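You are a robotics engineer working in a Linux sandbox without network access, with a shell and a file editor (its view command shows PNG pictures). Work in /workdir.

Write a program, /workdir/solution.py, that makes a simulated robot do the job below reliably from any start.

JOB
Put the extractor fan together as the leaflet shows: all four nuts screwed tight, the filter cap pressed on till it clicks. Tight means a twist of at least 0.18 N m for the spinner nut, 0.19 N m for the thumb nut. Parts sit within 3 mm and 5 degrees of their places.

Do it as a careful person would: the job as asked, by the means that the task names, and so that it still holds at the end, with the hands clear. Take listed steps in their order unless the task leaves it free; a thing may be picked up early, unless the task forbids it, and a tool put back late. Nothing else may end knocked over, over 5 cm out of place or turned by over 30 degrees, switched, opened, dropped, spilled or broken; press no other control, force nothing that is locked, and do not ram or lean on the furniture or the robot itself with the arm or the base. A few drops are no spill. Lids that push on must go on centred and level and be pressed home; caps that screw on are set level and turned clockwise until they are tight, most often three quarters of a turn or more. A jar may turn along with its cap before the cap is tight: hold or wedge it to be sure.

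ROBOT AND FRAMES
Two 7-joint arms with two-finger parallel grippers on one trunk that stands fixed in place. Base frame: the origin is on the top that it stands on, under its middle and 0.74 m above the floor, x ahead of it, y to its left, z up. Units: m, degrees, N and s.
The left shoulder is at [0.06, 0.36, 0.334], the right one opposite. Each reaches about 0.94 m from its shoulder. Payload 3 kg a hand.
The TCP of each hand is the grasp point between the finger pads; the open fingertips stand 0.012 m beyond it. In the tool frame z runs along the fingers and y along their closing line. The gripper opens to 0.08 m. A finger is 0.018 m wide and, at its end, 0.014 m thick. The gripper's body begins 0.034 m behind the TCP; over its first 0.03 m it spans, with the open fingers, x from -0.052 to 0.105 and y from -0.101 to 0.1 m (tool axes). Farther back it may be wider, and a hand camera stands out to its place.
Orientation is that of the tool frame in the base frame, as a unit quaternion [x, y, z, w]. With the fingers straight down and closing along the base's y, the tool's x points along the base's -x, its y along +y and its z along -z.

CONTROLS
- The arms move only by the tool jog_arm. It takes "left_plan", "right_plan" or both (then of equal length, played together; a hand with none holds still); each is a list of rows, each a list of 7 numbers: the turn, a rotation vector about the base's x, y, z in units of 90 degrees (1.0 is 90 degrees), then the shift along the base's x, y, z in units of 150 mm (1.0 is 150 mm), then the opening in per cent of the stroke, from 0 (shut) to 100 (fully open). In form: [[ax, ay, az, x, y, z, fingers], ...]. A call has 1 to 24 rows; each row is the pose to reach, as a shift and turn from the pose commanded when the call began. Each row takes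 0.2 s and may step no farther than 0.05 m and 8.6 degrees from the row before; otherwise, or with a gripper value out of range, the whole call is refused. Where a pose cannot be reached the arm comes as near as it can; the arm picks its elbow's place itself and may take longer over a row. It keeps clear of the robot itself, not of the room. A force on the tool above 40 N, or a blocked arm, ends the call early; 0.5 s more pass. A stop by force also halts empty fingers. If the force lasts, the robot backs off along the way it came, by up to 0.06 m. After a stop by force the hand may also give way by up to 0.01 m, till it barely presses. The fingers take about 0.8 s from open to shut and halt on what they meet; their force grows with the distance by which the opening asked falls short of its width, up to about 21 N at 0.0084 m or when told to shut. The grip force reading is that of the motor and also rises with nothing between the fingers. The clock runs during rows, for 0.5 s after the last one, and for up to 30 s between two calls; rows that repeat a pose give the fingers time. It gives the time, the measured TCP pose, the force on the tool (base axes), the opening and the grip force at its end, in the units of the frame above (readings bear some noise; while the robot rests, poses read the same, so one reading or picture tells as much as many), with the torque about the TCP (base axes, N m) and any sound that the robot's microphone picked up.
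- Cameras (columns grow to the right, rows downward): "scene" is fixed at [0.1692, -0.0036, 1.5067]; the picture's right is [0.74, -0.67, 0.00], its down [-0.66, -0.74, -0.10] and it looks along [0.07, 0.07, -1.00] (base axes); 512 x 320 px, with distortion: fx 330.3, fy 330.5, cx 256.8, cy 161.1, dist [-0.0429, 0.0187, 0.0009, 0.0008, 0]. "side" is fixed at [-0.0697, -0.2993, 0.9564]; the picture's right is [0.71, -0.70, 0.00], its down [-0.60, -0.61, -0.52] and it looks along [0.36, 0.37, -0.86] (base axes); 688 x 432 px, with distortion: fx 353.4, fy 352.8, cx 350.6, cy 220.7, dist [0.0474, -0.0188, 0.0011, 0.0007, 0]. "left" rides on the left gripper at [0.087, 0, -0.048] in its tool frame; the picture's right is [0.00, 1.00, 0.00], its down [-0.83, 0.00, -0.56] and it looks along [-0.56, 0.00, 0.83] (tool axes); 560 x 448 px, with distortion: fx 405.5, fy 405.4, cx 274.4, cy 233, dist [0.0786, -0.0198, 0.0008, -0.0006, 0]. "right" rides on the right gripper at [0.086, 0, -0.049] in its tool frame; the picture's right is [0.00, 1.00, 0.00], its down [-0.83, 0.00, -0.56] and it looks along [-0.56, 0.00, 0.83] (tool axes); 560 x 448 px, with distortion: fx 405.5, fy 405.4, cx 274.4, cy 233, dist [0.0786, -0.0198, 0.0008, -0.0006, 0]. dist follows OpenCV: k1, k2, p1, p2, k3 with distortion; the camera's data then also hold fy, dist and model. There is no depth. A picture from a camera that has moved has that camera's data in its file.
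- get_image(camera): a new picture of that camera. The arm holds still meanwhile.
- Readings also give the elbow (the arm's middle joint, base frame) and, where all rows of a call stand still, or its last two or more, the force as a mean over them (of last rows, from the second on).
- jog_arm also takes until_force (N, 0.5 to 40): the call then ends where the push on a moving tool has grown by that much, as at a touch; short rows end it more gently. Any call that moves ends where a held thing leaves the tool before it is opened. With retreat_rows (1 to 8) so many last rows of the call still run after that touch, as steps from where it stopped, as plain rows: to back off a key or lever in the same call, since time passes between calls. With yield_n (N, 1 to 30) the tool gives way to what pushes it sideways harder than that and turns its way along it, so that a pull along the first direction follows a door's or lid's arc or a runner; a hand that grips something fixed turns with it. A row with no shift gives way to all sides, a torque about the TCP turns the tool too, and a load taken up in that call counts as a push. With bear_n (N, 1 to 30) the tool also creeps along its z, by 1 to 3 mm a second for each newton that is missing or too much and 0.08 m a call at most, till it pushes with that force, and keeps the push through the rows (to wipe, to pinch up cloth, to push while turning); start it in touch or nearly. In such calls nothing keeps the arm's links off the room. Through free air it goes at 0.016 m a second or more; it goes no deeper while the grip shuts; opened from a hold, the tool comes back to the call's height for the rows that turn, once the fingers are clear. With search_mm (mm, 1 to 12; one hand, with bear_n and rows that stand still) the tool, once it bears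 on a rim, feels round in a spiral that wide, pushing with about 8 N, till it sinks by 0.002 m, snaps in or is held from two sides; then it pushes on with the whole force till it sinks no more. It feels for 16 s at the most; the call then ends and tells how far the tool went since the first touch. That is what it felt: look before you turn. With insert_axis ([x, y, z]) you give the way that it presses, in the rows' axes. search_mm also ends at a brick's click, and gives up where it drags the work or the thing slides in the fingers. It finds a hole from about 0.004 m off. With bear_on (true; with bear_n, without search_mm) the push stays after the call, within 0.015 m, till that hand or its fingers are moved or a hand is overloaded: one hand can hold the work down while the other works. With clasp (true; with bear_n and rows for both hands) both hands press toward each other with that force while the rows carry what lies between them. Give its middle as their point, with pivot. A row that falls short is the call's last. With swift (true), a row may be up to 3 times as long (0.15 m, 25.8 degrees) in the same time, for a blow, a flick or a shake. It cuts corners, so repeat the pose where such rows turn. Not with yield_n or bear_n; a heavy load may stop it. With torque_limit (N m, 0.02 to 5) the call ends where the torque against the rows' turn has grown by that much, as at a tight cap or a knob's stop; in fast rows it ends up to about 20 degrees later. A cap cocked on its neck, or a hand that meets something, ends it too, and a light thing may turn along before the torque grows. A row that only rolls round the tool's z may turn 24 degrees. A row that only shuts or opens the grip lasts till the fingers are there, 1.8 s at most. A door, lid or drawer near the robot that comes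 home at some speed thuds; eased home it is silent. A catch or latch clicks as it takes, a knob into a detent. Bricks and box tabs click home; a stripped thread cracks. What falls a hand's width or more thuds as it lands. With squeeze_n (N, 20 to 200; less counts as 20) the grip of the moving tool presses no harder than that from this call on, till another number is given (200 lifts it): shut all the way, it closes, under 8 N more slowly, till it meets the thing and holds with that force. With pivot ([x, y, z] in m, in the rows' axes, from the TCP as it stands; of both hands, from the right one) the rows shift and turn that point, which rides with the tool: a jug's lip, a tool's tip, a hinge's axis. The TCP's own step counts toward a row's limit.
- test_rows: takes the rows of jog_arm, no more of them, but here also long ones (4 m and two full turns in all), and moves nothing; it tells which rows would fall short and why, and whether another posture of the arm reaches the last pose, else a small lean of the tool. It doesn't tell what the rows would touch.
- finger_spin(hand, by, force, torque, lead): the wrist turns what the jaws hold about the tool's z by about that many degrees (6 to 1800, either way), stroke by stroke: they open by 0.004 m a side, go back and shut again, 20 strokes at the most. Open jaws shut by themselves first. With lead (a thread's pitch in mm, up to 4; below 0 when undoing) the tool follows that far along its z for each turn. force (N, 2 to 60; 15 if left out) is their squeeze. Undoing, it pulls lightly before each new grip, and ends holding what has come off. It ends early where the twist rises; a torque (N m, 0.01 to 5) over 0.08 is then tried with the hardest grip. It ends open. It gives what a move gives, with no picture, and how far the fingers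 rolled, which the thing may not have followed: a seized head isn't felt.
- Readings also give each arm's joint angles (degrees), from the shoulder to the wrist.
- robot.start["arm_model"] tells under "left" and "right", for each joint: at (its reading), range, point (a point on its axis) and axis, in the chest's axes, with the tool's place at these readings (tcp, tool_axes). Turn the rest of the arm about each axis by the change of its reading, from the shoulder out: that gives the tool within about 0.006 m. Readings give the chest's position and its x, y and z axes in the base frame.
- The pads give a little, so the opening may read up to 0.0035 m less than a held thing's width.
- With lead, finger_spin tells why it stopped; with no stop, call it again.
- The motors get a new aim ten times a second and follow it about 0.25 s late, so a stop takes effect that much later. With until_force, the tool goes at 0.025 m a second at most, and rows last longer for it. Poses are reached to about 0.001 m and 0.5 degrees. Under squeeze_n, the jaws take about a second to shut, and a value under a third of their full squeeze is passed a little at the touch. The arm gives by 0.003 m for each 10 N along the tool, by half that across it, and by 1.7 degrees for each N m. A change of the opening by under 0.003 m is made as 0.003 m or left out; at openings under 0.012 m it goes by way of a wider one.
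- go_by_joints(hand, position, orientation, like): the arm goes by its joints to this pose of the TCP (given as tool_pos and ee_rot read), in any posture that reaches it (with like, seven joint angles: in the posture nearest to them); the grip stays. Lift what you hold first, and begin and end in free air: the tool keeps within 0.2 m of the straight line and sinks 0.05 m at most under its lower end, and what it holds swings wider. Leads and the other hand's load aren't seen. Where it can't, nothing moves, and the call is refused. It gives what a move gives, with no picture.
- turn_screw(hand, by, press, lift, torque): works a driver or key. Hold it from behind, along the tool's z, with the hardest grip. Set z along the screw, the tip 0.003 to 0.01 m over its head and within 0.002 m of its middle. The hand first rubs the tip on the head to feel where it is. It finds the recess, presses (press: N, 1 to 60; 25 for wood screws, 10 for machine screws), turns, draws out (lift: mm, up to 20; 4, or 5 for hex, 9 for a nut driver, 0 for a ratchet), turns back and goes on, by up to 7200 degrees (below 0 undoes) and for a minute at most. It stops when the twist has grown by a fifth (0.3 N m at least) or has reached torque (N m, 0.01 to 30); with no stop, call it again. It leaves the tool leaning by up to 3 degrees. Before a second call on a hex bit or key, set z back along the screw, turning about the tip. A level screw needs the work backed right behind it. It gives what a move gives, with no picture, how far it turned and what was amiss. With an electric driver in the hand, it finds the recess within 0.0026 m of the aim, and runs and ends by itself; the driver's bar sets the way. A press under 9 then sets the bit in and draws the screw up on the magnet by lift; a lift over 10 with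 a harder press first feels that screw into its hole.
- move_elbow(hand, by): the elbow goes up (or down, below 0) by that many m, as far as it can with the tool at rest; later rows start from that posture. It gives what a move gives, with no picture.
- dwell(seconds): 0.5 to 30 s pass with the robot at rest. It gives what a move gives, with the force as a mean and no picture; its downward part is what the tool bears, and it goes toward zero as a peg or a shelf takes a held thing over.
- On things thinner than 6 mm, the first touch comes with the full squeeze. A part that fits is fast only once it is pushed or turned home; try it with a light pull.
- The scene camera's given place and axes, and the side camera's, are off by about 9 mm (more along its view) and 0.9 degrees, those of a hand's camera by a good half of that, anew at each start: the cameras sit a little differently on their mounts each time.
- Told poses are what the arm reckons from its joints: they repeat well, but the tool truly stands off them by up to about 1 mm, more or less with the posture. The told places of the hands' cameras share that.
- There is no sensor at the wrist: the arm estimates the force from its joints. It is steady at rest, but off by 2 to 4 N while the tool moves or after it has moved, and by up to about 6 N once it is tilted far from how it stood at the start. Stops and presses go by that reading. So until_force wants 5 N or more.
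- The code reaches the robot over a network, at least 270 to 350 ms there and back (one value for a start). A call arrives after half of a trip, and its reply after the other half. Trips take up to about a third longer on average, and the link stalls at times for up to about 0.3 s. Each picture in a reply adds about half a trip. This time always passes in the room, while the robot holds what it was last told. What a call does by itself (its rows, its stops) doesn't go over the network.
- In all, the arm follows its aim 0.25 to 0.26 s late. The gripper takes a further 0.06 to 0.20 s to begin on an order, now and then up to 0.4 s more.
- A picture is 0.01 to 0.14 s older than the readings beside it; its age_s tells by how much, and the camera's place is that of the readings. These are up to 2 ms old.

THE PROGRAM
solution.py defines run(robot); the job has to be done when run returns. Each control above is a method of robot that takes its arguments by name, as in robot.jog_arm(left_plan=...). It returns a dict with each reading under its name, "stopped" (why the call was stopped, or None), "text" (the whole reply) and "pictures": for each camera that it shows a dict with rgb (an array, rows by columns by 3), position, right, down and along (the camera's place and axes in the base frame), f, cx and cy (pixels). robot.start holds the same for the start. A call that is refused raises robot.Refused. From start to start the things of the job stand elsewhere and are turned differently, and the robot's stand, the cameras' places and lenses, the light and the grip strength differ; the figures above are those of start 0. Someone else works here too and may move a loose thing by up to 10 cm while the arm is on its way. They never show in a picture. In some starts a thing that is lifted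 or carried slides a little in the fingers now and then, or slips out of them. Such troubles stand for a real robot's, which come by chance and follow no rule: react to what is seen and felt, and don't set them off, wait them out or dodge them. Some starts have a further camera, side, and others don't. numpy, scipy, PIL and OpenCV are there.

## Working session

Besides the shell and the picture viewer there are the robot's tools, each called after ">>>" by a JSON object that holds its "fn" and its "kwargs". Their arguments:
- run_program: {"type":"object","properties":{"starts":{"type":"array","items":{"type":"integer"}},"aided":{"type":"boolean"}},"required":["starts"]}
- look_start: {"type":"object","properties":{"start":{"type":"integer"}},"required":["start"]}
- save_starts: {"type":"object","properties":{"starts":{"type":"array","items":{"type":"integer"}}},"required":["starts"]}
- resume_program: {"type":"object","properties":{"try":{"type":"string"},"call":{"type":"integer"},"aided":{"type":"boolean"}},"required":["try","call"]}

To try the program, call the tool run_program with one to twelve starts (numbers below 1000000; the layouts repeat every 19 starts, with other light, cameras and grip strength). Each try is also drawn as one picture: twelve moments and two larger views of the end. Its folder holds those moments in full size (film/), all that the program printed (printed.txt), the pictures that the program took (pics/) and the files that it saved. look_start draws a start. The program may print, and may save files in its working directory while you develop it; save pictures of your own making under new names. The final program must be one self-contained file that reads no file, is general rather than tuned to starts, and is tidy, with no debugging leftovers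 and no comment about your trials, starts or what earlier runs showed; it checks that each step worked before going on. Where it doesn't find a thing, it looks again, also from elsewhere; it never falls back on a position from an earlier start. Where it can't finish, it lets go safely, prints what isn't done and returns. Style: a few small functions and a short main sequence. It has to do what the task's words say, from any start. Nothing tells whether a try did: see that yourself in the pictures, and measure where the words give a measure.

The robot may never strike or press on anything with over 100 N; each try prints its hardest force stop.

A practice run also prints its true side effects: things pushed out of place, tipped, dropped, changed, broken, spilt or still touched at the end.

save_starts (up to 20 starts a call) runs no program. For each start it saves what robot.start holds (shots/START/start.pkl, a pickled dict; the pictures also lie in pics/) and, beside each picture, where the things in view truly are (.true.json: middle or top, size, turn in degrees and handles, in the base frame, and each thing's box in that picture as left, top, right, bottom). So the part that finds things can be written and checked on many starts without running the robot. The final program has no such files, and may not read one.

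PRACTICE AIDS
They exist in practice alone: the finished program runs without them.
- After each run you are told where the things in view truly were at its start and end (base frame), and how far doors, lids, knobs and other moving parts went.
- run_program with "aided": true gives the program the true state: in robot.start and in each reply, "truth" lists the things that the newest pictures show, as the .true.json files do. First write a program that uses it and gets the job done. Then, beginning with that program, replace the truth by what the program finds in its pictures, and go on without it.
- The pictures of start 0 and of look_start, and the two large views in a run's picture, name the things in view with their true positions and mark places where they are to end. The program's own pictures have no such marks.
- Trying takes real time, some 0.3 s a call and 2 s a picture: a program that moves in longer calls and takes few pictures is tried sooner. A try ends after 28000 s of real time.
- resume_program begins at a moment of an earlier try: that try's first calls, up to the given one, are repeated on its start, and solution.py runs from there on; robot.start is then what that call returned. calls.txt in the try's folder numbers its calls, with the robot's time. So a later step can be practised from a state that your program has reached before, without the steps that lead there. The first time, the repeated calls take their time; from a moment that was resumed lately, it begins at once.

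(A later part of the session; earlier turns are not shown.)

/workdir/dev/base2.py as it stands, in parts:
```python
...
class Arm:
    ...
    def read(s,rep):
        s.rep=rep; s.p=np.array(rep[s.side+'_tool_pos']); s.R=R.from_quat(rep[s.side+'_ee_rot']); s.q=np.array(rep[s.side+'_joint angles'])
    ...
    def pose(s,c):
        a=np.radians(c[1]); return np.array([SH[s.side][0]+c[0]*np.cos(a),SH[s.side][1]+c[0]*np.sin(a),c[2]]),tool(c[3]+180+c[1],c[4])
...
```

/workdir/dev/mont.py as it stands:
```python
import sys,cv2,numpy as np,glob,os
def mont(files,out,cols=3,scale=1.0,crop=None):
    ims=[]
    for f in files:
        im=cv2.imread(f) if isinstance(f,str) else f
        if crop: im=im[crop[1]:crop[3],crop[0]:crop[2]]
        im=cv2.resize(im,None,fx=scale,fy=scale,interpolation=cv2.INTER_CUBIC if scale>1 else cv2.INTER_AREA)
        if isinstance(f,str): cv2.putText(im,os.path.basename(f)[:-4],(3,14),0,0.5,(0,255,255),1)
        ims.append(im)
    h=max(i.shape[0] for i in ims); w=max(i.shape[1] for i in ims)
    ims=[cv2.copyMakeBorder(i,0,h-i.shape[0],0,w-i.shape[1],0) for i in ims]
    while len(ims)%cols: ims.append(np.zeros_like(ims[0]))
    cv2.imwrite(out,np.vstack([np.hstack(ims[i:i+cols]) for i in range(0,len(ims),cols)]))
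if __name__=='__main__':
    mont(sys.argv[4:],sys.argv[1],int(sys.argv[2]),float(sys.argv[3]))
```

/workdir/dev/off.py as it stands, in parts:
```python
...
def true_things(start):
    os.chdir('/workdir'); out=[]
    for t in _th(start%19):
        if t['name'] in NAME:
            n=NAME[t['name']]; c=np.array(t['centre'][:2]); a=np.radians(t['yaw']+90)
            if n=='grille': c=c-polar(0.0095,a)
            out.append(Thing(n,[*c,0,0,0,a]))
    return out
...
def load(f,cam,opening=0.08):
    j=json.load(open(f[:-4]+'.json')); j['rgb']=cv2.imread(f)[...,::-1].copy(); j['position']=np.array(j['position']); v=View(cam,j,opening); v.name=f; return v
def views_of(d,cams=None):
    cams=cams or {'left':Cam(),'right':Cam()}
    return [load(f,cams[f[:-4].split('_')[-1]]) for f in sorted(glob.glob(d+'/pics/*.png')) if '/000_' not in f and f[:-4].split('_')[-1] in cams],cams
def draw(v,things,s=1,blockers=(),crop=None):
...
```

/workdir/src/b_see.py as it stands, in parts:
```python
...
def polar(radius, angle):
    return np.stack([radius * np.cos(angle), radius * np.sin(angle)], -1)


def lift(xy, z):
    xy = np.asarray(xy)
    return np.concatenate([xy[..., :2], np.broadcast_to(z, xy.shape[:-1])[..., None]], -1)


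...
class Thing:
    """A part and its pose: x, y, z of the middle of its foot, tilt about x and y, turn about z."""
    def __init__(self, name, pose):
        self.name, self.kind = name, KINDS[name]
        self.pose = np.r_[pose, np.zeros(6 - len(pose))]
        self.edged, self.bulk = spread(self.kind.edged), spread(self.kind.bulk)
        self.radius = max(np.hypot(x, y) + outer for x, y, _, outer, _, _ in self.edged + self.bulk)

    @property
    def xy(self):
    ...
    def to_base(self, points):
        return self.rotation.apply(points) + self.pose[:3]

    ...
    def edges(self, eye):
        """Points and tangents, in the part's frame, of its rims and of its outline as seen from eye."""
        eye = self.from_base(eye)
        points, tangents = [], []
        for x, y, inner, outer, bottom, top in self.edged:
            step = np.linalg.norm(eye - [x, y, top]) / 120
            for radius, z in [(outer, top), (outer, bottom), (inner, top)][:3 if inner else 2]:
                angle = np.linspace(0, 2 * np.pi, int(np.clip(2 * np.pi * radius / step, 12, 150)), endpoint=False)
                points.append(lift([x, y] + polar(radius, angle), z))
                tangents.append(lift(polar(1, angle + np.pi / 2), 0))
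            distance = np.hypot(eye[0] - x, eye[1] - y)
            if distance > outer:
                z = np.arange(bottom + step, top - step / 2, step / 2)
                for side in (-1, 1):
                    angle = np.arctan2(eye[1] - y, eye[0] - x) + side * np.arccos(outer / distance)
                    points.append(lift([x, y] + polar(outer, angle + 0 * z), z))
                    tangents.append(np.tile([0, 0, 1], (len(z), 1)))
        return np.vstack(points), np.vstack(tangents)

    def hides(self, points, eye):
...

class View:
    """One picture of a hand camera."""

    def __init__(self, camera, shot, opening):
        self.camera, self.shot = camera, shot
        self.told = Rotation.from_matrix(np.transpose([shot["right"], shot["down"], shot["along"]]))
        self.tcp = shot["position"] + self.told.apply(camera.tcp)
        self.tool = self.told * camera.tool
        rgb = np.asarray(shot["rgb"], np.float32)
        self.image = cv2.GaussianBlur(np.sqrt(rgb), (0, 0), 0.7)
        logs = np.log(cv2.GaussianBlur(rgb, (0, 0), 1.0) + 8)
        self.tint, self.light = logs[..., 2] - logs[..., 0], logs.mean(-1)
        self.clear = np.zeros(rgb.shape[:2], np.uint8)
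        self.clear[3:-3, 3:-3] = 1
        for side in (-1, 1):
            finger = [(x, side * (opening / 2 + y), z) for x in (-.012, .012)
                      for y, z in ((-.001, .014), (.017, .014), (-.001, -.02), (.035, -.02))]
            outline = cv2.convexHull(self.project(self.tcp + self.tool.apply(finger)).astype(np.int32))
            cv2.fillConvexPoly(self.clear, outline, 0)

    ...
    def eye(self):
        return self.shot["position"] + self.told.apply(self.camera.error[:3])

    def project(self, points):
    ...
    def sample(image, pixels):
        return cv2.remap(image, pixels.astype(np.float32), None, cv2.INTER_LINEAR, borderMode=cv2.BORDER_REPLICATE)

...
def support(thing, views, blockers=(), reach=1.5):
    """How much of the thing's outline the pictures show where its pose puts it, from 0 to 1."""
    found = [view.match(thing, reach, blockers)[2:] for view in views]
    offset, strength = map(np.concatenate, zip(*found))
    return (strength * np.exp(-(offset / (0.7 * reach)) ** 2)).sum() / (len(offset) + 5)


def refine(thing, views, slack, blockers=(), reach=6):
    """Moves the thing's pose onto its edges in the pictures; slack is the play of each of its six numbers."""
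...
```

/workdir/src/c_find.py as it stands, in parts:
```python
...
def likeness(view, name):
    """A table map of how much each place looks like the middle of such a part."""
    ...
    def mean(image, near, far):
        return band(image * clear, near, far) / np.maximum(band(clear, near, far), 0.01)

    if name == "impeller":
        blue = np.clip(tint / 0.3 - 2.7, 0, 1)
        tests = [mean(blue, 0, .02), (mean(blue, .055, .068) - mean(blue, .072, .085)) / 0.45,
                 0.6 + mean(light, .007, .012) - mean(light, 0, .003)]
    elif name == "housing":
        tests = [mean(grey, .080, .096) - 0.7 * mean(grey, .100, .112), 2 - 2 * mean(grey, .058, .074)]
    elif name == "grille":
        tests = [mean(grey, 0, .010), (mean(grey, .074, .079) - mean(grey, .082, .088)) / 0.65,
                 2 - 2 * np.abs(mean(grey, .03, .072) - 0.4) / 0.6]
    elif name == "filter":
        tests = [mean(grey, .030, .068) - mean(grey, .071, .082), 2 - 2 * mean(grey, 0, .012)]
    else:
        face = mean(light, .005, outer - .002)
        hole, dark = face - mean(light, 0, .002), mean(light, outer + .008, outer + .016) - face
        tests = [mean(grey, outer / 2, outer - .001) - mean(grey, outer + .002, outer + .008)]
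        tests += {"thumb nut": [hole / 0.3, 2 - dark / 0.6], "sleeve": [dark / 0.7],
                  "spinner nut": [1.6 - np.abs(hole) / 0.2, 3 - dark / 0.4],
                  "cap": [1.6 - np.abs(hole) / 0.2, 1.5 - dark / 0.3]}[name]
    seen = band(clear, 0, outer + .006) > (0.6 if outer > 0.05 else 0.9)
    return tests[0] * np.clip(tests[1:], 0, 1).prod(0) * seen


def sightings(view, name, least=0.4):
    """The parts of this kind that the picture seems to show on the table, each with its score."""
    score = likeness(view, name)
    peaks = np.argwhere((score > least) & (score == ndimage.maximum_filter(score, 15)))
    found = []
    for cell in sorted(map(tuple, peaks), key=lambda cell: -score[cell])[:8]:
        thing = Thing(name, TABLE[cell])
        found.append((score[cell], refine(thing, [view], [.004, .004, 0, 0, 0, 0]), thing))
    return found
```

View /workdir/tmp/a.png

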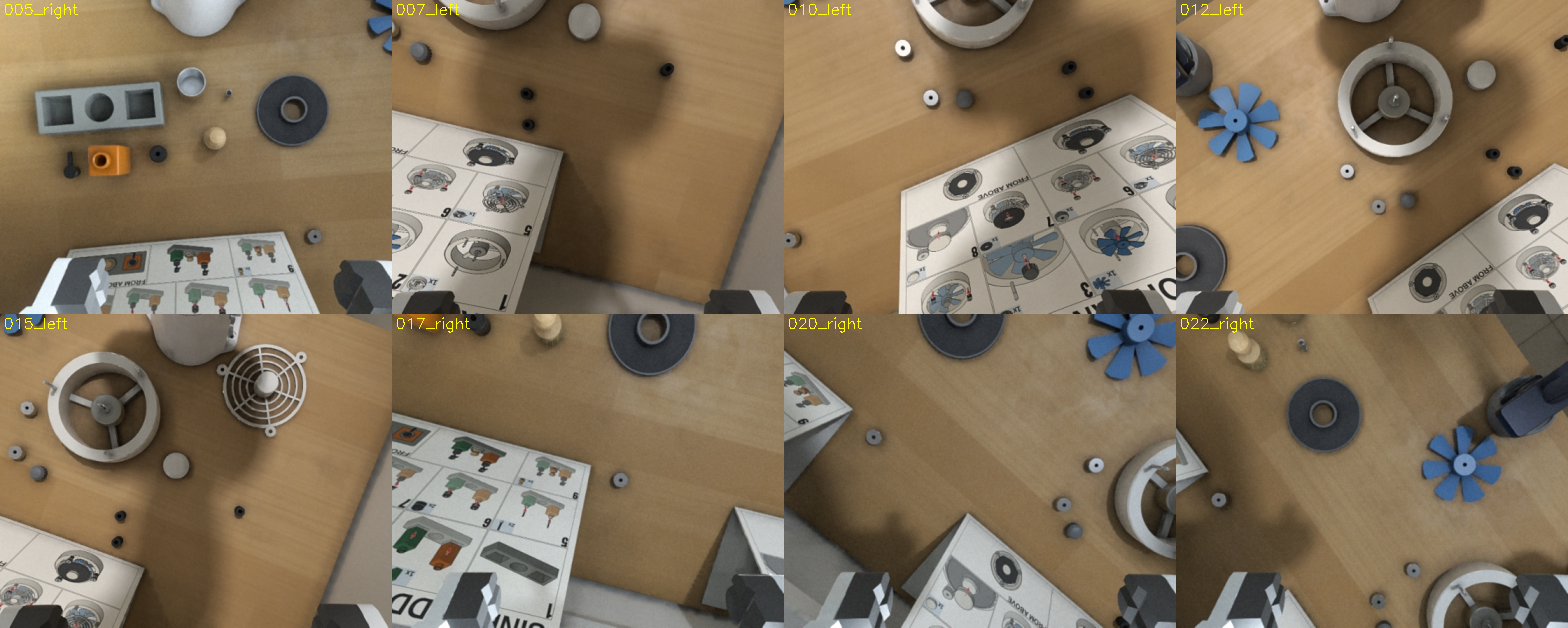

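View /workdir/tmp/lay.png

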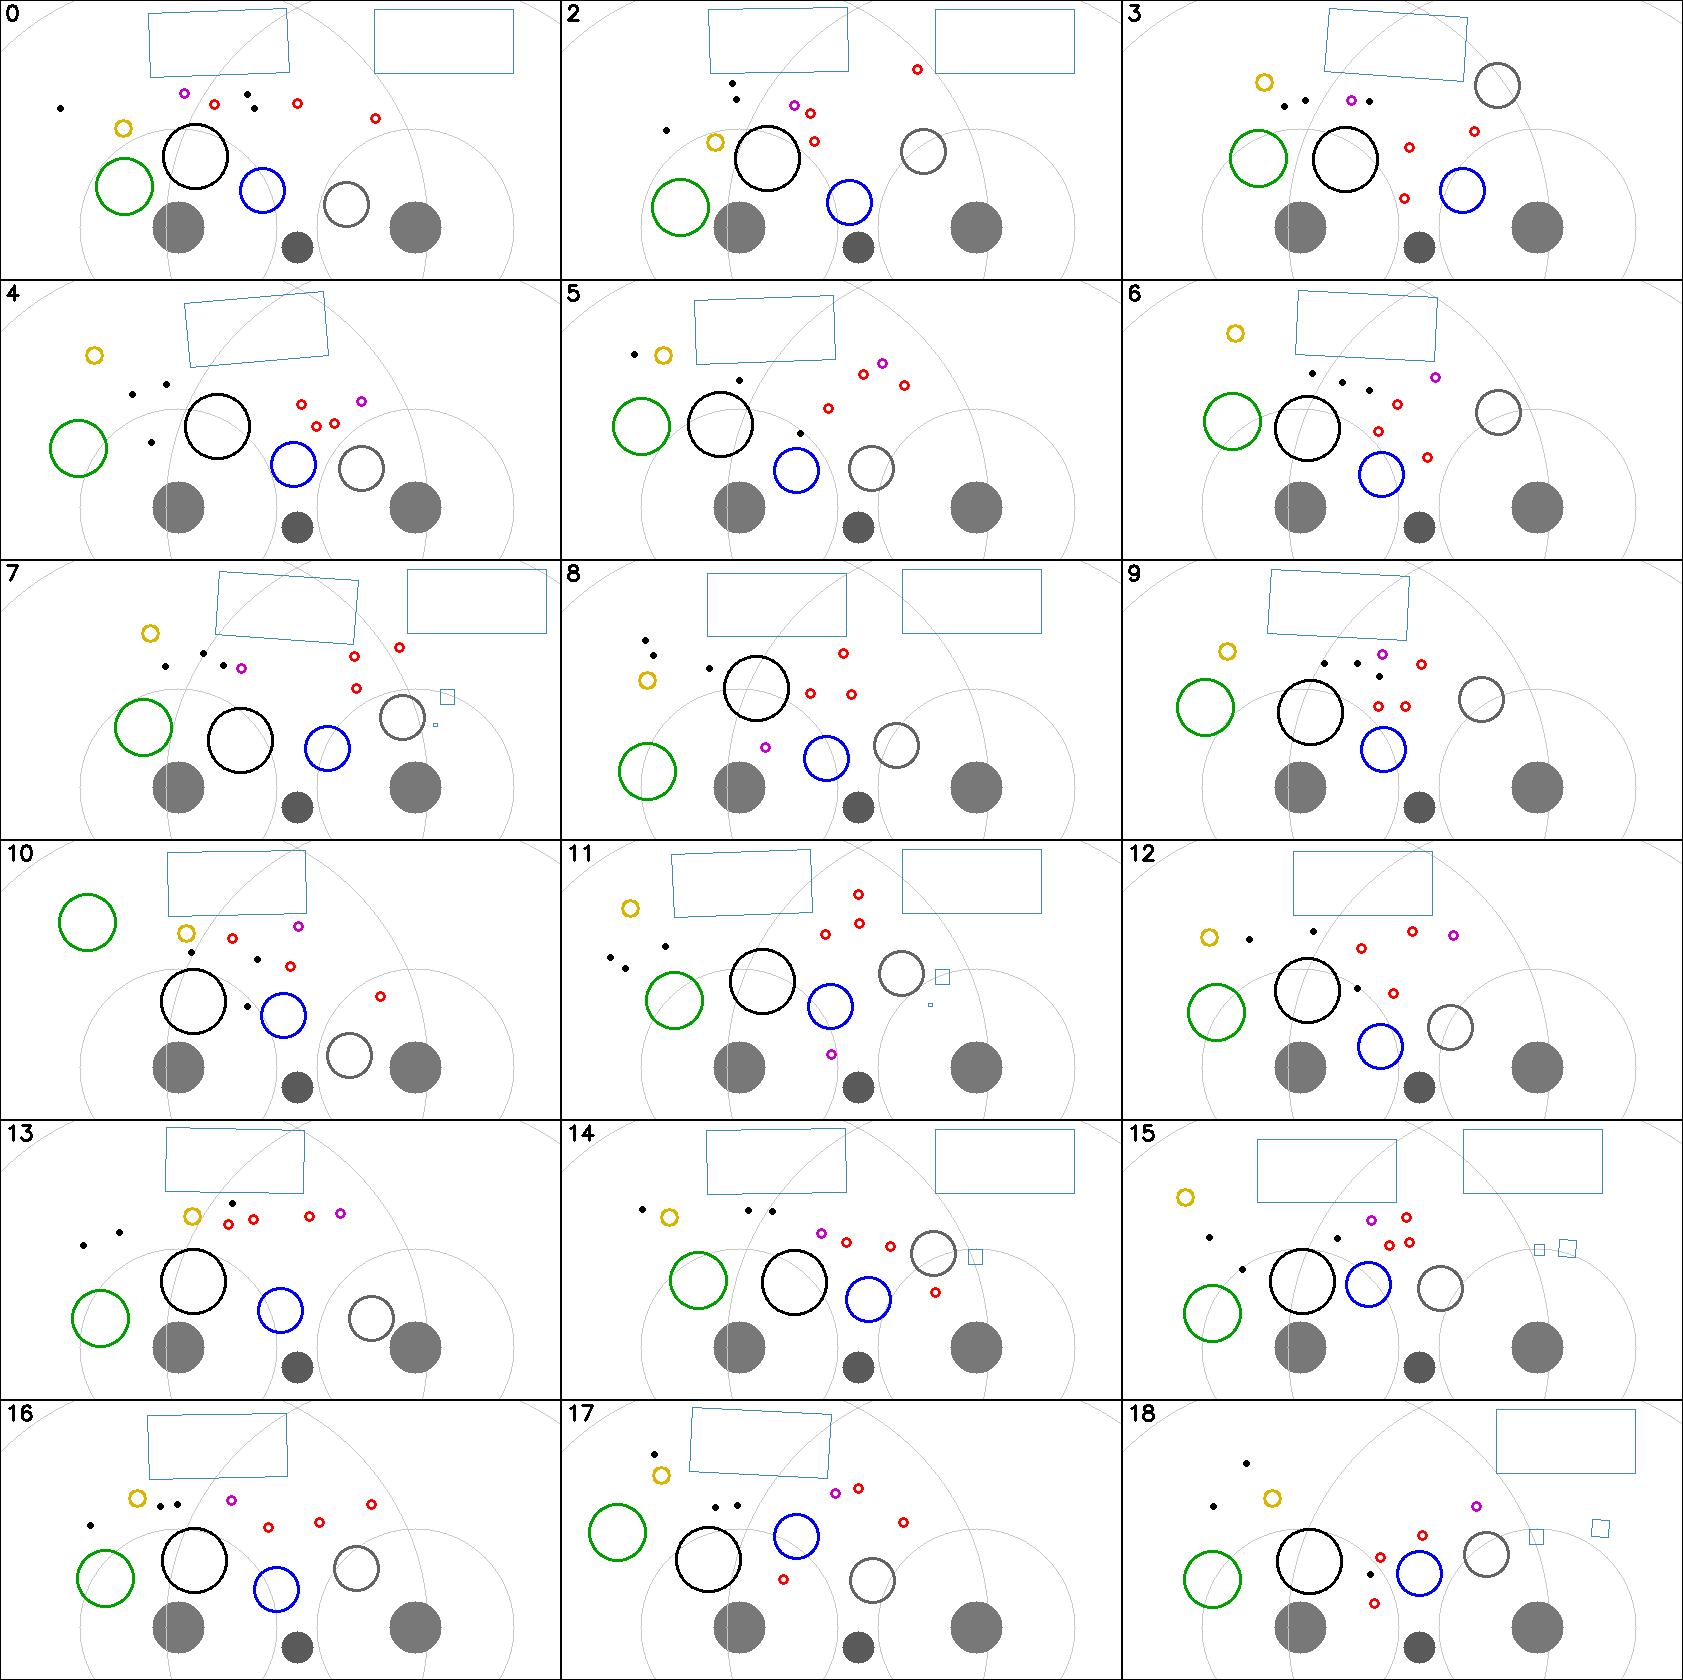

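```bash
cd /workdir && python3 dev/mont.py tmp/a.png 5 0.62 $(ls runs/003_start0/pics/*.png | grep -v /000_ | head -20); cat dev/e11.py | head -60; cat dev/pr.sh
```

```text
def run(robot):
    L=Arm(robot,'left'); A=Arm(robot,'right')
    H=np.array([0.3032,-0.017]); a0=-101+90
    S=H+0.088*np.array([np.cos(np.radians(a0)),np.sin(np.radians(a0))])
    def tr():
        r=robot.get_image(camera='right')['truth']; n=[t for t in r if t['name']=='thumb nut' and t['centre'][2]>0.05][0]; h=[t for t in r if t['name']=='fan housing'][0]
        print('  TRUTH',n['centre'],n['yaw'],h['centre'],h['yaw'],'rel',n['yaw']-h['yaw'])
    def spin(**kw):
        r=robot.finger_spin(hand='right',**kw); A.read(r); A.cp,A.cR=A.p,A.R; A.open=r['right_opening']/0.0008; A.show(f'spin{kw}'); tr()
    L.grip(0.06); L.go([*H,0.18]); L.go([0.38,0.5,0.22],0,0); L.go([0.40,0.52,0.45])
    for p,roll,pitch in (([0.24,0.36,0.02],0,0),([0.24,0.36,0.02],0,35),([0.1,0.08,0.02],0,0),([0.1,-0.2,0.02],-90,0),([0.2,-0.45,0.02],0,0)):
        a=L.cyl(L.cp,L.cR); b=L.cyl(np.array(p),L.cR); b[3:]=roll,pitch; m=b.copy(); m[2]=0.2
        P=[L.pose(a+(m-a)*i/4) for i in range(1,5)]+[L.pose(b)]
        r=robot.test_rows(left_plan=[[*map(float,(x[1]*L.cR.inv()).as_rotvec()/(np.pi/2)),*map(float,(x[0]-L.cp)/0.15),50] for x in P]); print('TEST',p,roll,pitch,{k:v for k,v in r.items() if k!='truth'})
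    p=(0.391,-0.239); A.grip(0.04)
    A.go([*p,0.2],70); A.go([*p,0.016]); A.grip(0); A.go([*p,0.14]); A.go([*S,0.13],190); A.go([*S,0.105]); tr()
    A.go([*S,0.088],until_force=5); tr()
    for i in range(7):
        A.roll(-95,dz=-0.0008)
        A.roll(190,pre=0.036,post=0)
    A.roll(100); tr()
    for tq in (0.12,0.2,0.26,0.34,0.5):
        spin(by=300,lead=1,torque=tq); A.go([*S,0.0865],60); A.grip(0); A.roll(130); tr()
    for tq in (0.2,0.25,0.3):
        A.roll(0,step=4,torque_limit=tq); tr(); A.roll(A.cyl(A.cp,A.cR)[3]+60); A.roll(130,pre=0.036,post=0); tr()
    A.grip(0.04); A.go([*S,0.2])
#!/bin/bash
d=${1:-$(ls -d runs/* | tail -1)}; echo $d; sed -e 's/; the commanded pose[^F]*//' $d/printed.txt | cut -c1-${2:-260}
```

View /workdir/tmp/a.png

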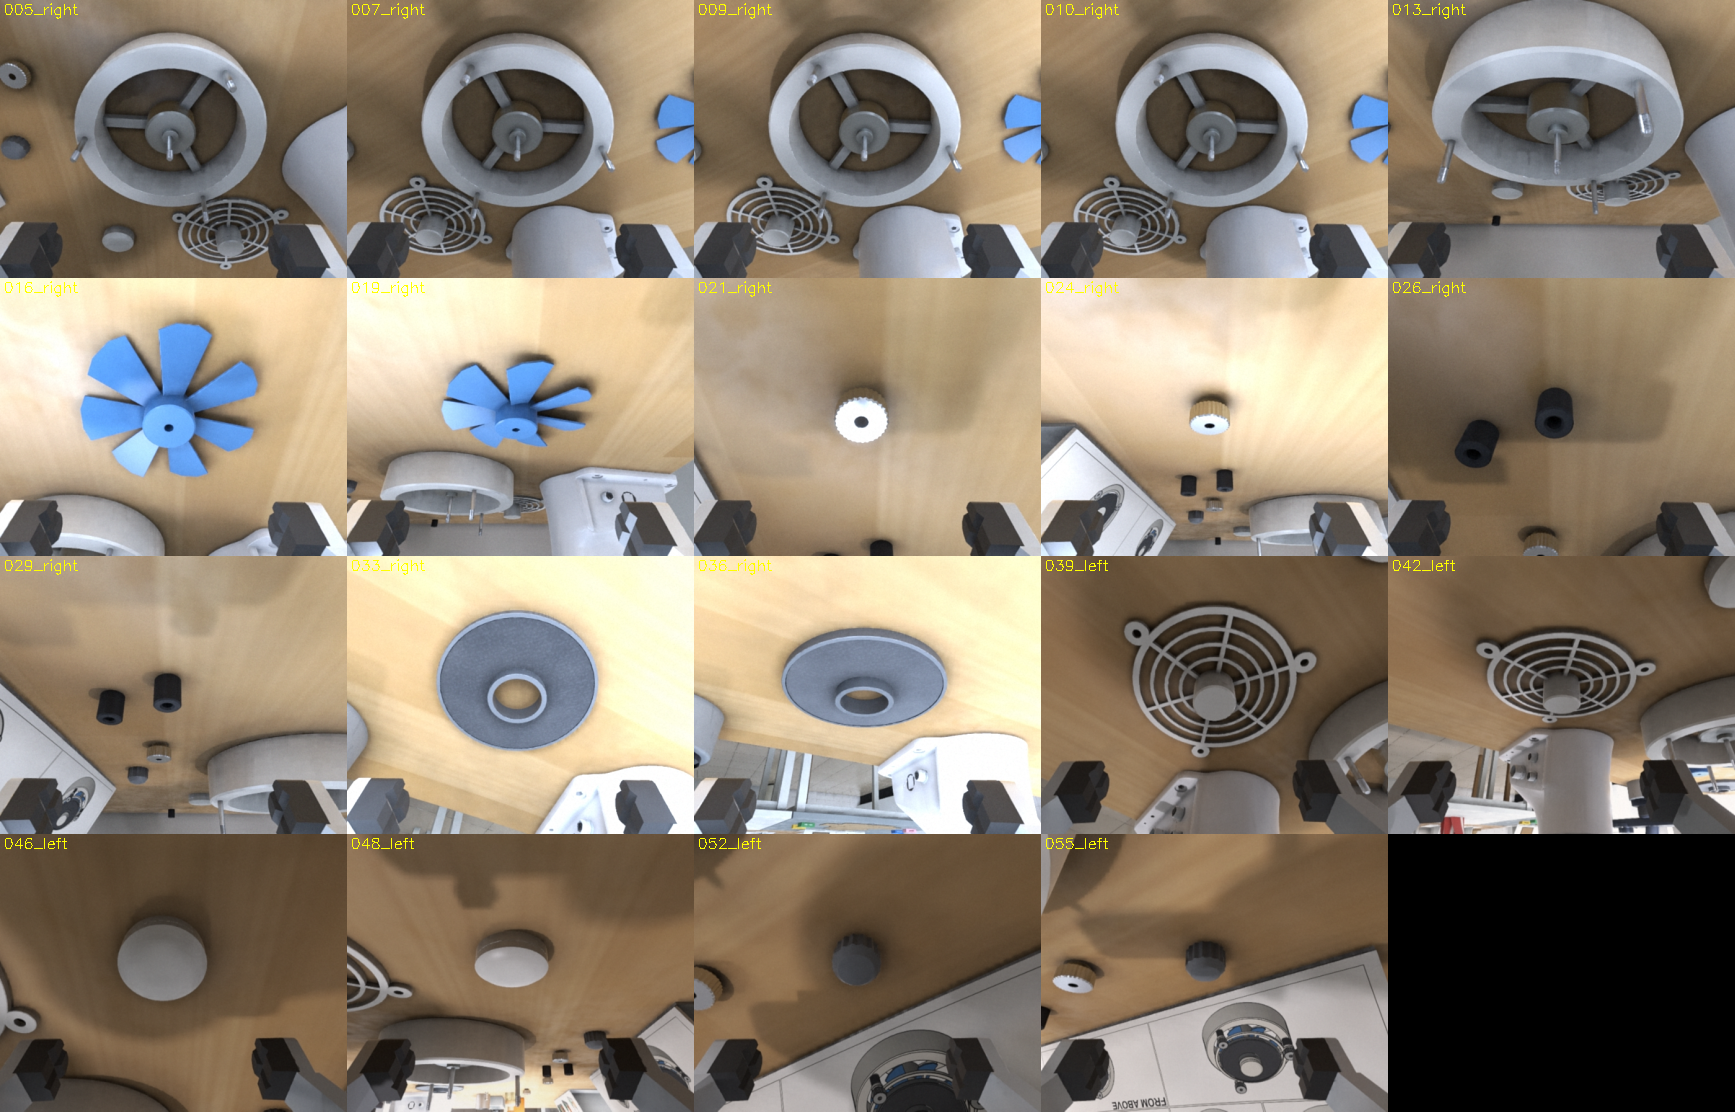

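```bash
cd /workdir && cat > dev/t5.py <<'E'
exec(open('/workdir/dev/geo.py').read().split("if __name__")[0])
V,cams=views_of('runs/003_start0')
T={t.name:t for t in true_things(0)}
ims=[]
for nm,idx,z in (('grille','039',0.003),('housing','007',0.006),('filter','033',0.005)):
    v=[v for v in V if idx in v.name][0]; t=Thing(nm,T[nm].pose)
    for r in (20,10,5): s=refine(t,[v],[.01,.01,0.005,.02,.02,.05],reach=r)
    print(nm,s,t.pose)
    g=np.moveaxis(np.mgrid[-.105:.105:.00025,-.105:.105:.00025],0,-1)
    im=View.sample(v.shot['rgb'][...,::-1].copy(),v.project(t.to_base(lift(g,z).reshape(-1,3)).reshape(*g.shape[:2],3)))
    im=cv2.convertScaleAbs(im,alpha=1.5 if nm!='filter' else 1)
    for k in range(0,11): cv2.line(im,(420+40*k,0),(420+40*k,840),(0,255,255),1) if k%2==0 else None
    ims.append(im)
mont(ims,'tmp/a.png',3,0.75)
E
python3 dev/t5.py
```

```text
grille 0.3483221503600267 [ 0.176   0.5108 -0.0263 -0.0407 -0.0008  1.6327]
housing 0.5710826257652243 [ 0.2807  0.3062 -0.0002 -0.0143 -0.0012 -0.0558]
filter 0.6038657869043104 [ 0.1342 -0.1475 -0.0011 -0.0422  0.0173  3.2114]
```

View /workdir/tmp/a.png

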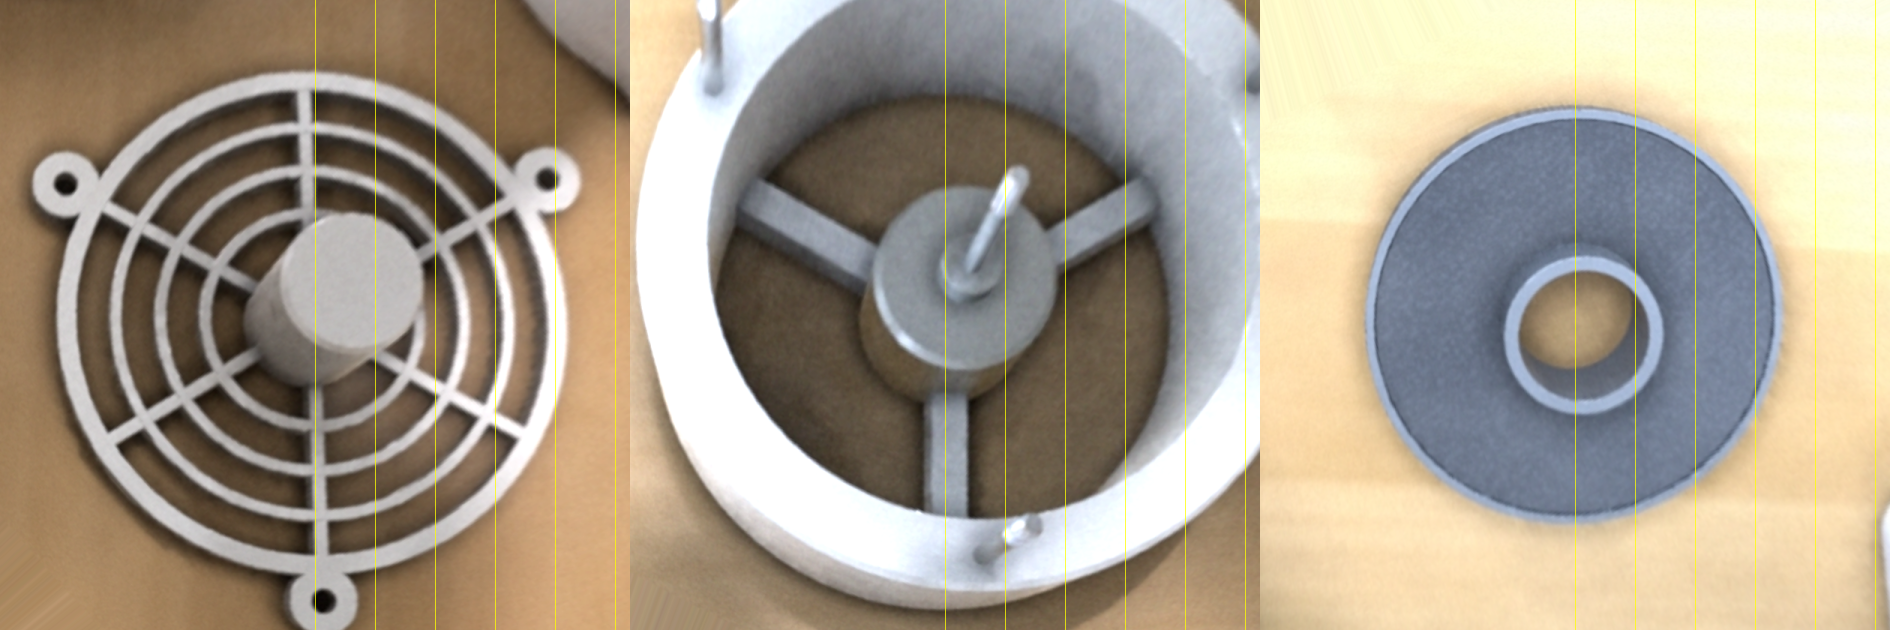

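```bash
cd /workdir && cat > src/a_head.py <<'E'
"""Puts the extractor fan together as its leaflet shows, with two arms and their hand cameras."""
from collections import namedtuple

import cv2
import numpy as np
from scipy import ndimage
from scipy.optimize import least_squares
from scipy.spatial.transform import Rotation

# A part is a set of upright tubes: (distance from its axis, inner radius, outer radius, bottom, top).
# A tube off the axis stands there three times, 120 degrees apart. `edged` tubes have edges to measure
# by and `bulk` tubes only take up room. `spokes` are (number, half width, from, to, top). The fingers
# take a part at height `grip`, `width` apart. It goes over a pin that ends at height `pin` and belongs
# at height `seat`. The parts are listed in the leaflet's order.
Kind = namedtuple("Kind", "count grip width pin seat edged bulk spokes", defaults=([], (0, 0, 0, 0, 0)))
STUD_RING = 0.088
KINDS = {
    "housing": Kind(1, .065, .006, 0, 0,
                    [(0, .078, .0975, 0, .0455), (0, 0, .027, .005, .029), (0, 0, .003, .036, .073),
                     (STUD_RING, 0, .003, .046, .083)], [], (3, .006, .03, .074, .008)),
    "impeller": Kind(1, .028, .040, .073, .036, [(0, .0035, .020, .012, .026)], [(0, .021, .070, 0, .013)]),
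    "spinner nut": Kind(1, .018, .027, .073, .062, [(0, 0, .0138, .0015, .014), (0, 0, .0099, .018, .019)]),
    "sleeve": Kind(3, .019, .017, .083, .046, [(0, .0033, .0089, .0018, .020)]),
    "grille": Kind(1, .024, .040, .083, .066,
                   [(0, .074, .080, 0, .0045), (0, 0, .020, .004, .030), (STUD_RING, .0036, .011, 0, .0045),
                    (0, .0625, .0655, 0, .004), (0, .0465, .0495, 0, .004), (0, .0325, .0355, 0, .004)],
                   [], (6, .0018, .023, .072, .004)),
    "thumb nut": Kind(3, .016, .025, .083, .071, [(0, .003, .0124, .006, .016)]),
    "filter": Kind(1, .021, .049, .096, .0705, [(0, .0655, .069, 0, .005), (0, .0205, .025, .005, .017)],
                   [(0, .026, .065, 0, .004)]),
    "cap": Kind(1, .015, .049, .096, .088, [(0, 0, .025, 0, .015)]),
}

CELL = 0.002
TABLE = np.moveaxis(np.mgrid[0:0.74:CELL, -0.70:0.96:CELL], 0, -1).astype(np.float32)


class Mishap(Exception):
    """A step did not go as it should."""
E
python3 - <<'E'
import re
s=open('/workdir/src/b_see.py').read()
s=s.replace('''        self.radius = max(np.hypot(x, y) + outer for x, y, _, outer, _, _ in self.edged + self.bulk)
''','''        self.radius = max(np.hypot(x, y) + outer for x, y, _, outer, _, _ in self.edged + self.bulk)
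        self.keyed = self.kind.spokes[0] > 0
''')
s=s.replace('''        return np.vstack(points), np.vstack(tangents)
''','''        number, half, start, end, top = self.kind.spokes
        for angle in np.linspace(0, 2 * np.pi, number, endpoint=False):
            for side in (-half, half):
                points.append(lift(polar(np.linspace(start, end, 16), angle) + polar(side, angle + np.pi / 2), top))
                tangents.append(lift(polar(np.ones(16), angle), 0))
        return np.vstack(points), np.vstack(tangents)
''')
s=s.replace('''"""Points and tangents, in the part's frame, of its rims and of its outline as seen from eye."""''','''"""Points and tangents, in the part's frame, of its rims, its spokes and its outline seen from eye."""''')
s=s.replace('''class View:
    """One picture of a hand camera."""
''','''def axes_of(shot):
    return Rotation.from_matrix(np.transpose([shot["right"], shot["down"], shot["along"]]))


class Camera:
    """A hand camera: where the tool is in its frame, the error of its mount and its tint of the wooden top."""

    def __init__(self, shot, tcp, tool):
        self.tcp = axes_of(shot).inv().apply(tcp - shot["position"])
        self.tool = axes_of(shot).inv() * tool
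        self.error = np.zeros(6)
        self.wood = 0.0


class View:
    """One picture of a hand camera."""
''')
s=s.replace('''        self.told = Rotation.from_matrix(np.transpose([shot["right"], shot["down"], shot["along"]]))
''','''        self.told = axes_of(shot)
''')
open('/workdir/src/b_see.py','w').write(s)
E
cat > dev/t6.py <<'E'
exec(open('/workdir/dev/off.py').read())
import cProfile,pstats,time
V,cams=views_of('runs/016_start21')
cal=pickle.load(open('tmp/cal.pkl','rb'))
for s,c in cams.items(): c.error,c.wood=cal[21,s]
p=cProfile.Profile(); p.enable()
for v in V[:8]:
    for n in KINDS: sightings(v,n)
p.disable(); pstats.Stats(p).sort_stats('cumtime').print_stats(14)
E
python3 dev/t6.py | tail -22 | cut -c1-150
```

```text
         1064146 function calls in 11.774 seconds

   Ordered by: cumulative time
   List reduced from 156 to 14 due to restriction <14>

   ncalls  tottime  percall  cumtime  percall filename:lineno(function)
       64    0.014    0.000   11.774    0.184 /workdir/src/c_find.py:44(sightings)
       64    0.211    0.003    9.257    0.145 /workdir/src/c_find.py:13(likeness)
      624    0.075    0.000    7.285    0.012 /workdir/src/c_find.py:5(band)
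      624    7.116    0.011    7.116    0.011 {filter2D}
      280    0.184    0.001    6.598    0.024 /workdir/src/c_find.py:19(mean)
      132    0.105    0.001    2.254    0.017 /workdir/src/b_see.py:169(refine)
     6268    1.184    0.000    1.567    0.000 /workdir/src/b_see.py:118(project)
       64    0.009    0.000    1.538    0.024 /workdir/src/b_see.py:131(from_above)
      792    0.176    0.000    1.492    0.002 /workdir/src/b_see.py:137(match)
      792    0.108    0.000    0.665    0.001 /workdir/src/b_see.py:44(edges)
     3360    0.006    0.000    0.523    0.000 /workdir/src/b_see.py:127(sample)
     3360    0.464    0.000    0.464    0.000 {remap}
    12472    0.119    0.000    0.239    0.000 /workdir/src/b_see.py:9(lift)
```

```bash
cd /workdir && python3 - <<'E'
s=open('/workdir/src/c_find.py').read()
s=s[:s.index('def sightings')]
s=s.replace('''        tests = [mean(grey, .080, .096) - 0.7 * mean(grey, .100, .112), 2 - 2 * mean(grey, .058, .074)]
''','''        tests = [mean(grey, .080, .096) - 0.7 * mean(grey, .100, .112), 1]
''').replace('''    return tests[0] * np.clip(tests[1:], 0, 1).prod(0) * seen
''','''    return tests[0] * np.prod([np.clip(test, 0, 1) for test in tests[1:]], axis=0) * seen
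''')
s+='''def sightings(views, name):
    """Pairs of a score and a part of this kind that the pictures seem to show on the table, the best first."""
    maps = np.array([likeness(view, name) for view in views])
    best, found = maps.max(0), []
    peaks = np.argwhere((best > 0.4) & (best == ndimage.maximum_filter(best, 21)))
    for cell in sorted(map(tuple, peaks), key=lambda cell: -best[cell])[:10]:
        showing = [view for view, scores in zip(views, maps) if scores[cell] > 0.6 * best[cell]]
        thing = Thing(name, TABLE[cell])
        refine(thing, showing, [.004, .004, 0, 0, 0, 0])
        if thing.keyed:
            turned = [Thing(name, [*thing.pose[:5], turn]) for turn in np.radians(np.arange(0, 120, 2))]
            thing = max(turned, key=lambda other: support(other, showing, reach=3))
        found.append((best[cell] * refine(thing, showing, [.002, .002, 0, 0, 0, .03], reach=3), thing))
    return sorted(found, key=lambda pair: -pair[0])
'''
open('/workdir/src/c_find.py','w').write(s)
E
cat > dev/t6.py <<'E'
exec(open('/workdir/dev/off.py').read())
cal=pickle.load(open('tmp/cal.pkl','rb'))
for d in sorted(glob.glob('runs/016_*'))[int(sys.argv[1])::2]:
    st=int(d.split('start')[1]); V,cams=views_of(d); V=V[:8]
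    for s,c in cams.items(): c.error,c.wood=cal[st,s]
    T=true_things(st); line=f'{st} '
    for n in KINDS:
        line+=f' |{n[:3]}'
        for sc,t in sightings(V,n):
            k=min(T,key=lambda k:np.linalg.norm(k.xy-t.xy)); e=np.linalg.norm(k.xy-t.xy)
            if k.name==n and e<0.005:
                line+=f' {sc:.2f}({e*1000:.1f}'+(f',{(np.degrees(t.pose[5]-k.pose[5])+60)%120-60:.1f})' if t.keyed else ')')
            elif sc>0.15: line+=f' X{sc:.2f}'+(f'[{k.name[:3]}]' if e<0.03 else f'[{t.xy[1]:.2f}]')
    print(line)
E
(python3 dev/t6.py 0 & python3 dev/t6.py 1; wait)
```

```text
21  |hou 0.69(0.7,0.1) |imp 0.51(2.5) |spi 0.56(1.1) X0.31[-0.64] X0.31[thu] X0.30[thu] X0.26[0.58] X0.26[thu] X0.25[0.45] X0.22[0.58] X0.20[-0.46] X0.15[0.05] |sle 0.82(1.4) 0.79(1.1) 0.78(1.8) |gri 0.74(0.7,-0.2) 0.74(0.7,-0.2) 0.74(0.7,-0.2) 0.74(0.7,-0.2) 0.74(0.7,-0.2) 0.74(0.7,-0.2) 0.74(0.7,-0.2) 0.74(0.7,-0.2) |thu 0.71(1.5) 0.67(1.0) 0.64(1.8) X0.34[0.45] X0.29[0.57] X0.24[-0.46] X0.24[0.58] X0.17[sle] X0.16[sle] X0.16[sle] |fil 0.59(1.0) |cap 0.79(1.4) X0.40[-0.39] X0.17[hou]
23  |hou 0.65(0.3,0.5) |imp 0.53(1.3) |spi 0.74(0.6) X0.36[thu] X0.33[thu] X0.33[thu] X0.32[-0.64] X0.29[0.73] X0.24[-0.46] X0.20[0.58] |sle 0.69(0.2) 0.67(0.2) X0.35[sle] |gri 0.72(0.9,0.5) 0.72(0.9,0.5) 0.72(0.9,0.5) 0.72(0.9,0.5) 0.72(0.9,0.5) 0.72(0.9,0.5) 0.72(0.9,0.5) 0.72(0.9,0.5) 0.72(0.9,0.5) |thu 0.72(0.7) 0.70(0.6) 0.68(0.9) X0.30[-0.46] X0.26[0.73] X0.23[0.58] X0.23[0.64] X0.15[sle] |fil 0.64(0.8) |cap 0.71(1.2) X0.51[-0.39] X0.16[hou]
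25  |hou 0.68(0.3,0.6) X0.16[-0.54] |imp 0.58(1.6) |spi 0.50(1.4) X0.38[thu] X0.36[-0.51] X0.34[thu] X0.28[thu] X0.27[0.56] X0.26[-0.69] X0.23[0.50] X0.22[0.64] X0.17[0.11] |sle 0.78(0.2) 0.76(0.6) 0.72(1.0) |gri 0.64(1.0,0.3) 0.64(1.0,0.3) 0.64(1.0,0.3) 0.64(1.0,0.3) 0.64(1.0,0.3) 0.64(1.0,0.3) 0.64(1.0,0.3) 0.64(1.0,0.3) 0.64(1.0,0.3) 0.64(1.0,0.3) |thu 0.68(1.3) 0.68(0.8) 0.63(1.0) X0.34[0.49] X0.31[-0.52] X0.30[0.56] X0.29[0.64] X0.16[sle] X0.15[0.51] |fil 0.68(2.2) |cap 0.69(1.4) X0.47[-0.44] X0.19[gri]
27  |hou 0.73(0.9,-0.1) |imp 0.63(2.0) |spi 0.44(1.0) X0.33[thu] X0.29[-0.54] X0.29[thu] X0.27[thu] X0.26[-0.36] X0.20[0.57] X0.16[-0.28] |sle 0.83(0.7) 0.83(0.4) 0.81(0.5) X0.18[-0.53] X0.18[-0.36] |gri 0.75(2.0,0.2) 0.75(2.0,0.2) 0.75(2.0,0.2) 0.75(2.0,0.2) 0.75(2.0,0.2) |thu 0.74(1.0) 0.71(0.4) 0.66(1.1) X0.34[0.65] X0.33[-0.36] X0.32[0.57] X0.29[0.72] X0.16[sle] |fil 0.59(1.2) |cap 0.72(0.7) X0.37[-0.28] X0.33[-0.31] X0.16[hou]
19  |hou 0.70(0.7,-0.3) |imp 0.45(1.8) |spi 0.55(0.2) X0.35[-0.64] X0.31[thu] X0.31[thu] X0.30[thu] X0.25[0.47] X0.22[0.59] X0.20[0.11] X0.19[-0.46] X0.16[0.07] |sle 0.78(0.4) 0.76(0.9) 0.76(0.9) |gri 0.76(0.4,0.2) 0.76(0.4,0.2) 0.76(0.4,0.2) 0.76(0.4,0.2) 0.76(0.4,0.2) 0.76(0.4,0.2) 0.76(0.4,0.2) |thu 0.72(0.9) 0.70(0.3) 0.68(0.5) X0.41[-0.47] X0.31[0.47] X0.28[0.47] X0.28[0.60] X0.20[sle] X0.16[0.44] X0.15[sle] |fil 0.60(0.9) |cap 0.76(0.9) X0.31[-0.39] X0.19[hou]
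22  |hou 0.66(0.8,-0.2) |imp 0.62(2.7) |spi 0.59(1.0) X0.34[-0.56] X0.32[0.49] X0.29[thu] X0.27[thu] X0.26[thu] X0.20[0.40] X0.19[0.54] X0.16[-0.17] |sle 0.81(1.3) 0.77(0.7) 0.74(0.7) X0.18[-0.57] |gri 0.71(1.7,0.5) 0.71(1.7,0.5) 0.71(1.7,0.5) 0.71(1.7,0.5) 0.71(1.7,0.5) 0.71(1.7,0.5) 0.71(1.7,0.5) 0.71(1.7,0.5) |thu 0.66(2.0) 0.65(0.4) 0.58(1.9) X0.33[0.54] X0.30[0.50] X0.29[0.39] X0.19[-0.57] X0.16[sle] X0.16[0.45] X0.15[-0.53] |fil 0.61(1.9) |cap 0.77(0.9) X0.42[-0.50] X0.19[gri]
24  |hou 0.73(0.3,-0.2) |imp 0.67(2.0) |spi 0.55(1.4) X0.43[thu] X0.36[thu] X0.30[thu] X0.28[0.73] X0.28[-0.54] X0.22[-0.36] X0.22[0.66] X0.18[0.59] |sle 0.82(0.4) 0.75(1.1) 0.70(0.7) X0.24[-0.42] |gri 0.73(0.8,0.5) 0.73(0.8,0.5) 0.73(0.8,0.5) 0.73(0.8,0.5) 0.73(0.8,0.5) 0.73(0.8,0.5) 0.73(0.8,0.5) 0.73(0.8,0.5) |thu 0.75(1.7) 0.71(1.3) 0.66(0.3) X0.30[-0.36] X0.29[0.59] X0.29[0.66] X0.27[0.73] |fil 0.64(1.4) |cap 0.72(1.8) X0.24[-0.30] X0.21[gri] X0.16[hou]
26  |hou 0.71(0.8,-0.1) |imp 0.54(2.7) |spi 0.72(0.2) X0.35[thu] X0.35[thu] X0.33[thu] X0.33[0.53] X0.32[0.49] X0.27[-0.56] X0.21[0.40] X0.16[-0.13] X0.15[-0.08] |sle 0.79(0.4) 0.77(0.5) 0.76(0.7) |gri 0.64(1.1,0.4) 0.64(1.1,0.4) 0.64(1.1,0.4) 0.64(1.1,0.4) 0.64(1.1,0.4) 0.64(1.1,0.4) 0.64(1.1,0.4) 0.64(1.1,0.4) 0.64(1.1,0.4) 0.64(1.1,0.4) |thu 0.74(0.4) 0.72(0.9) 0.69(1.4) X0.30[0.48] X0.30[0.39] X0.28[0.54] X0.21[0.10] X0.19[-0.57] X0.17[0.23] |fil 0.64(1.6) |cap 0.77(0.5) X0.32[-0.50] X0.18[hou]
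28  |hou 0.60(0.9,-0.7) |imp 0.51(2.4) |spi 0.53(0.2) X0.33[thu] X0.31[-0.64] X0.29[thu] X0.29[thu] X0.26[0.68] X0.22[0.71] X0.19[-0.46] X0.16[0.57] |sle 0.74(0.8) 0.70(0.8) 0.69(1.3) |gri 0.66(0.9,-0.1) 0.66(0.8,-0.1) 0.66(0.9,-0.1) 0.66(0.9,-0.1) 0.66(0.9,-0.1) 0.66(0.9,-0.1) 0.66(0.8,-0.1) 0.66(0.9,-0.1) 0.66(0.9,-0.1) 0.66(0.9,-0.1) |thu 0.66(0.5) 0.64(0.8) 0.63(0.7) X0.42[-0.47] X0.28[0.71] X0.28[0.57] X0.26[0.68] X0.17[0.27] |fil 0.60(1.5) |cap 0.71(1.5) X0.42[-0.39] X0.17[hou]
```

```bash
cd /workdir && cat > dev/t7.py <<'E'
exec(open('/workdir/dev/off.py').read())
cal=pickle.load(open('tmp/cal.pkl','rb'))
st=23; V,cams=views_of('runs/016_start23'); V=V[:8]
for s,c in cams.items(): c.error,c.wood=cal[st,s]
S=sightings(V,'sleeve'); print([(round(s,2),t.xy) for s,t in S]); print([t.xy for t in true_things(st) if t.name=='sleeve'])
mont([draw(v,[t for s,t in S]) for v in V[1:5]],'tmp/a.png',4,0.8)
E
python3 dev/t7.py
```

```text
[(np.float64(0.69), array([0.433 , 0.3942])), (np.float64(0.67), array([0.4018, 0.497 ])), (np.float64(0.35), array([0.2585, 0.4364]))]
[array([0.402, 0.497]), array([0.257, 0.442]), array([0.433, 0.394])]
```

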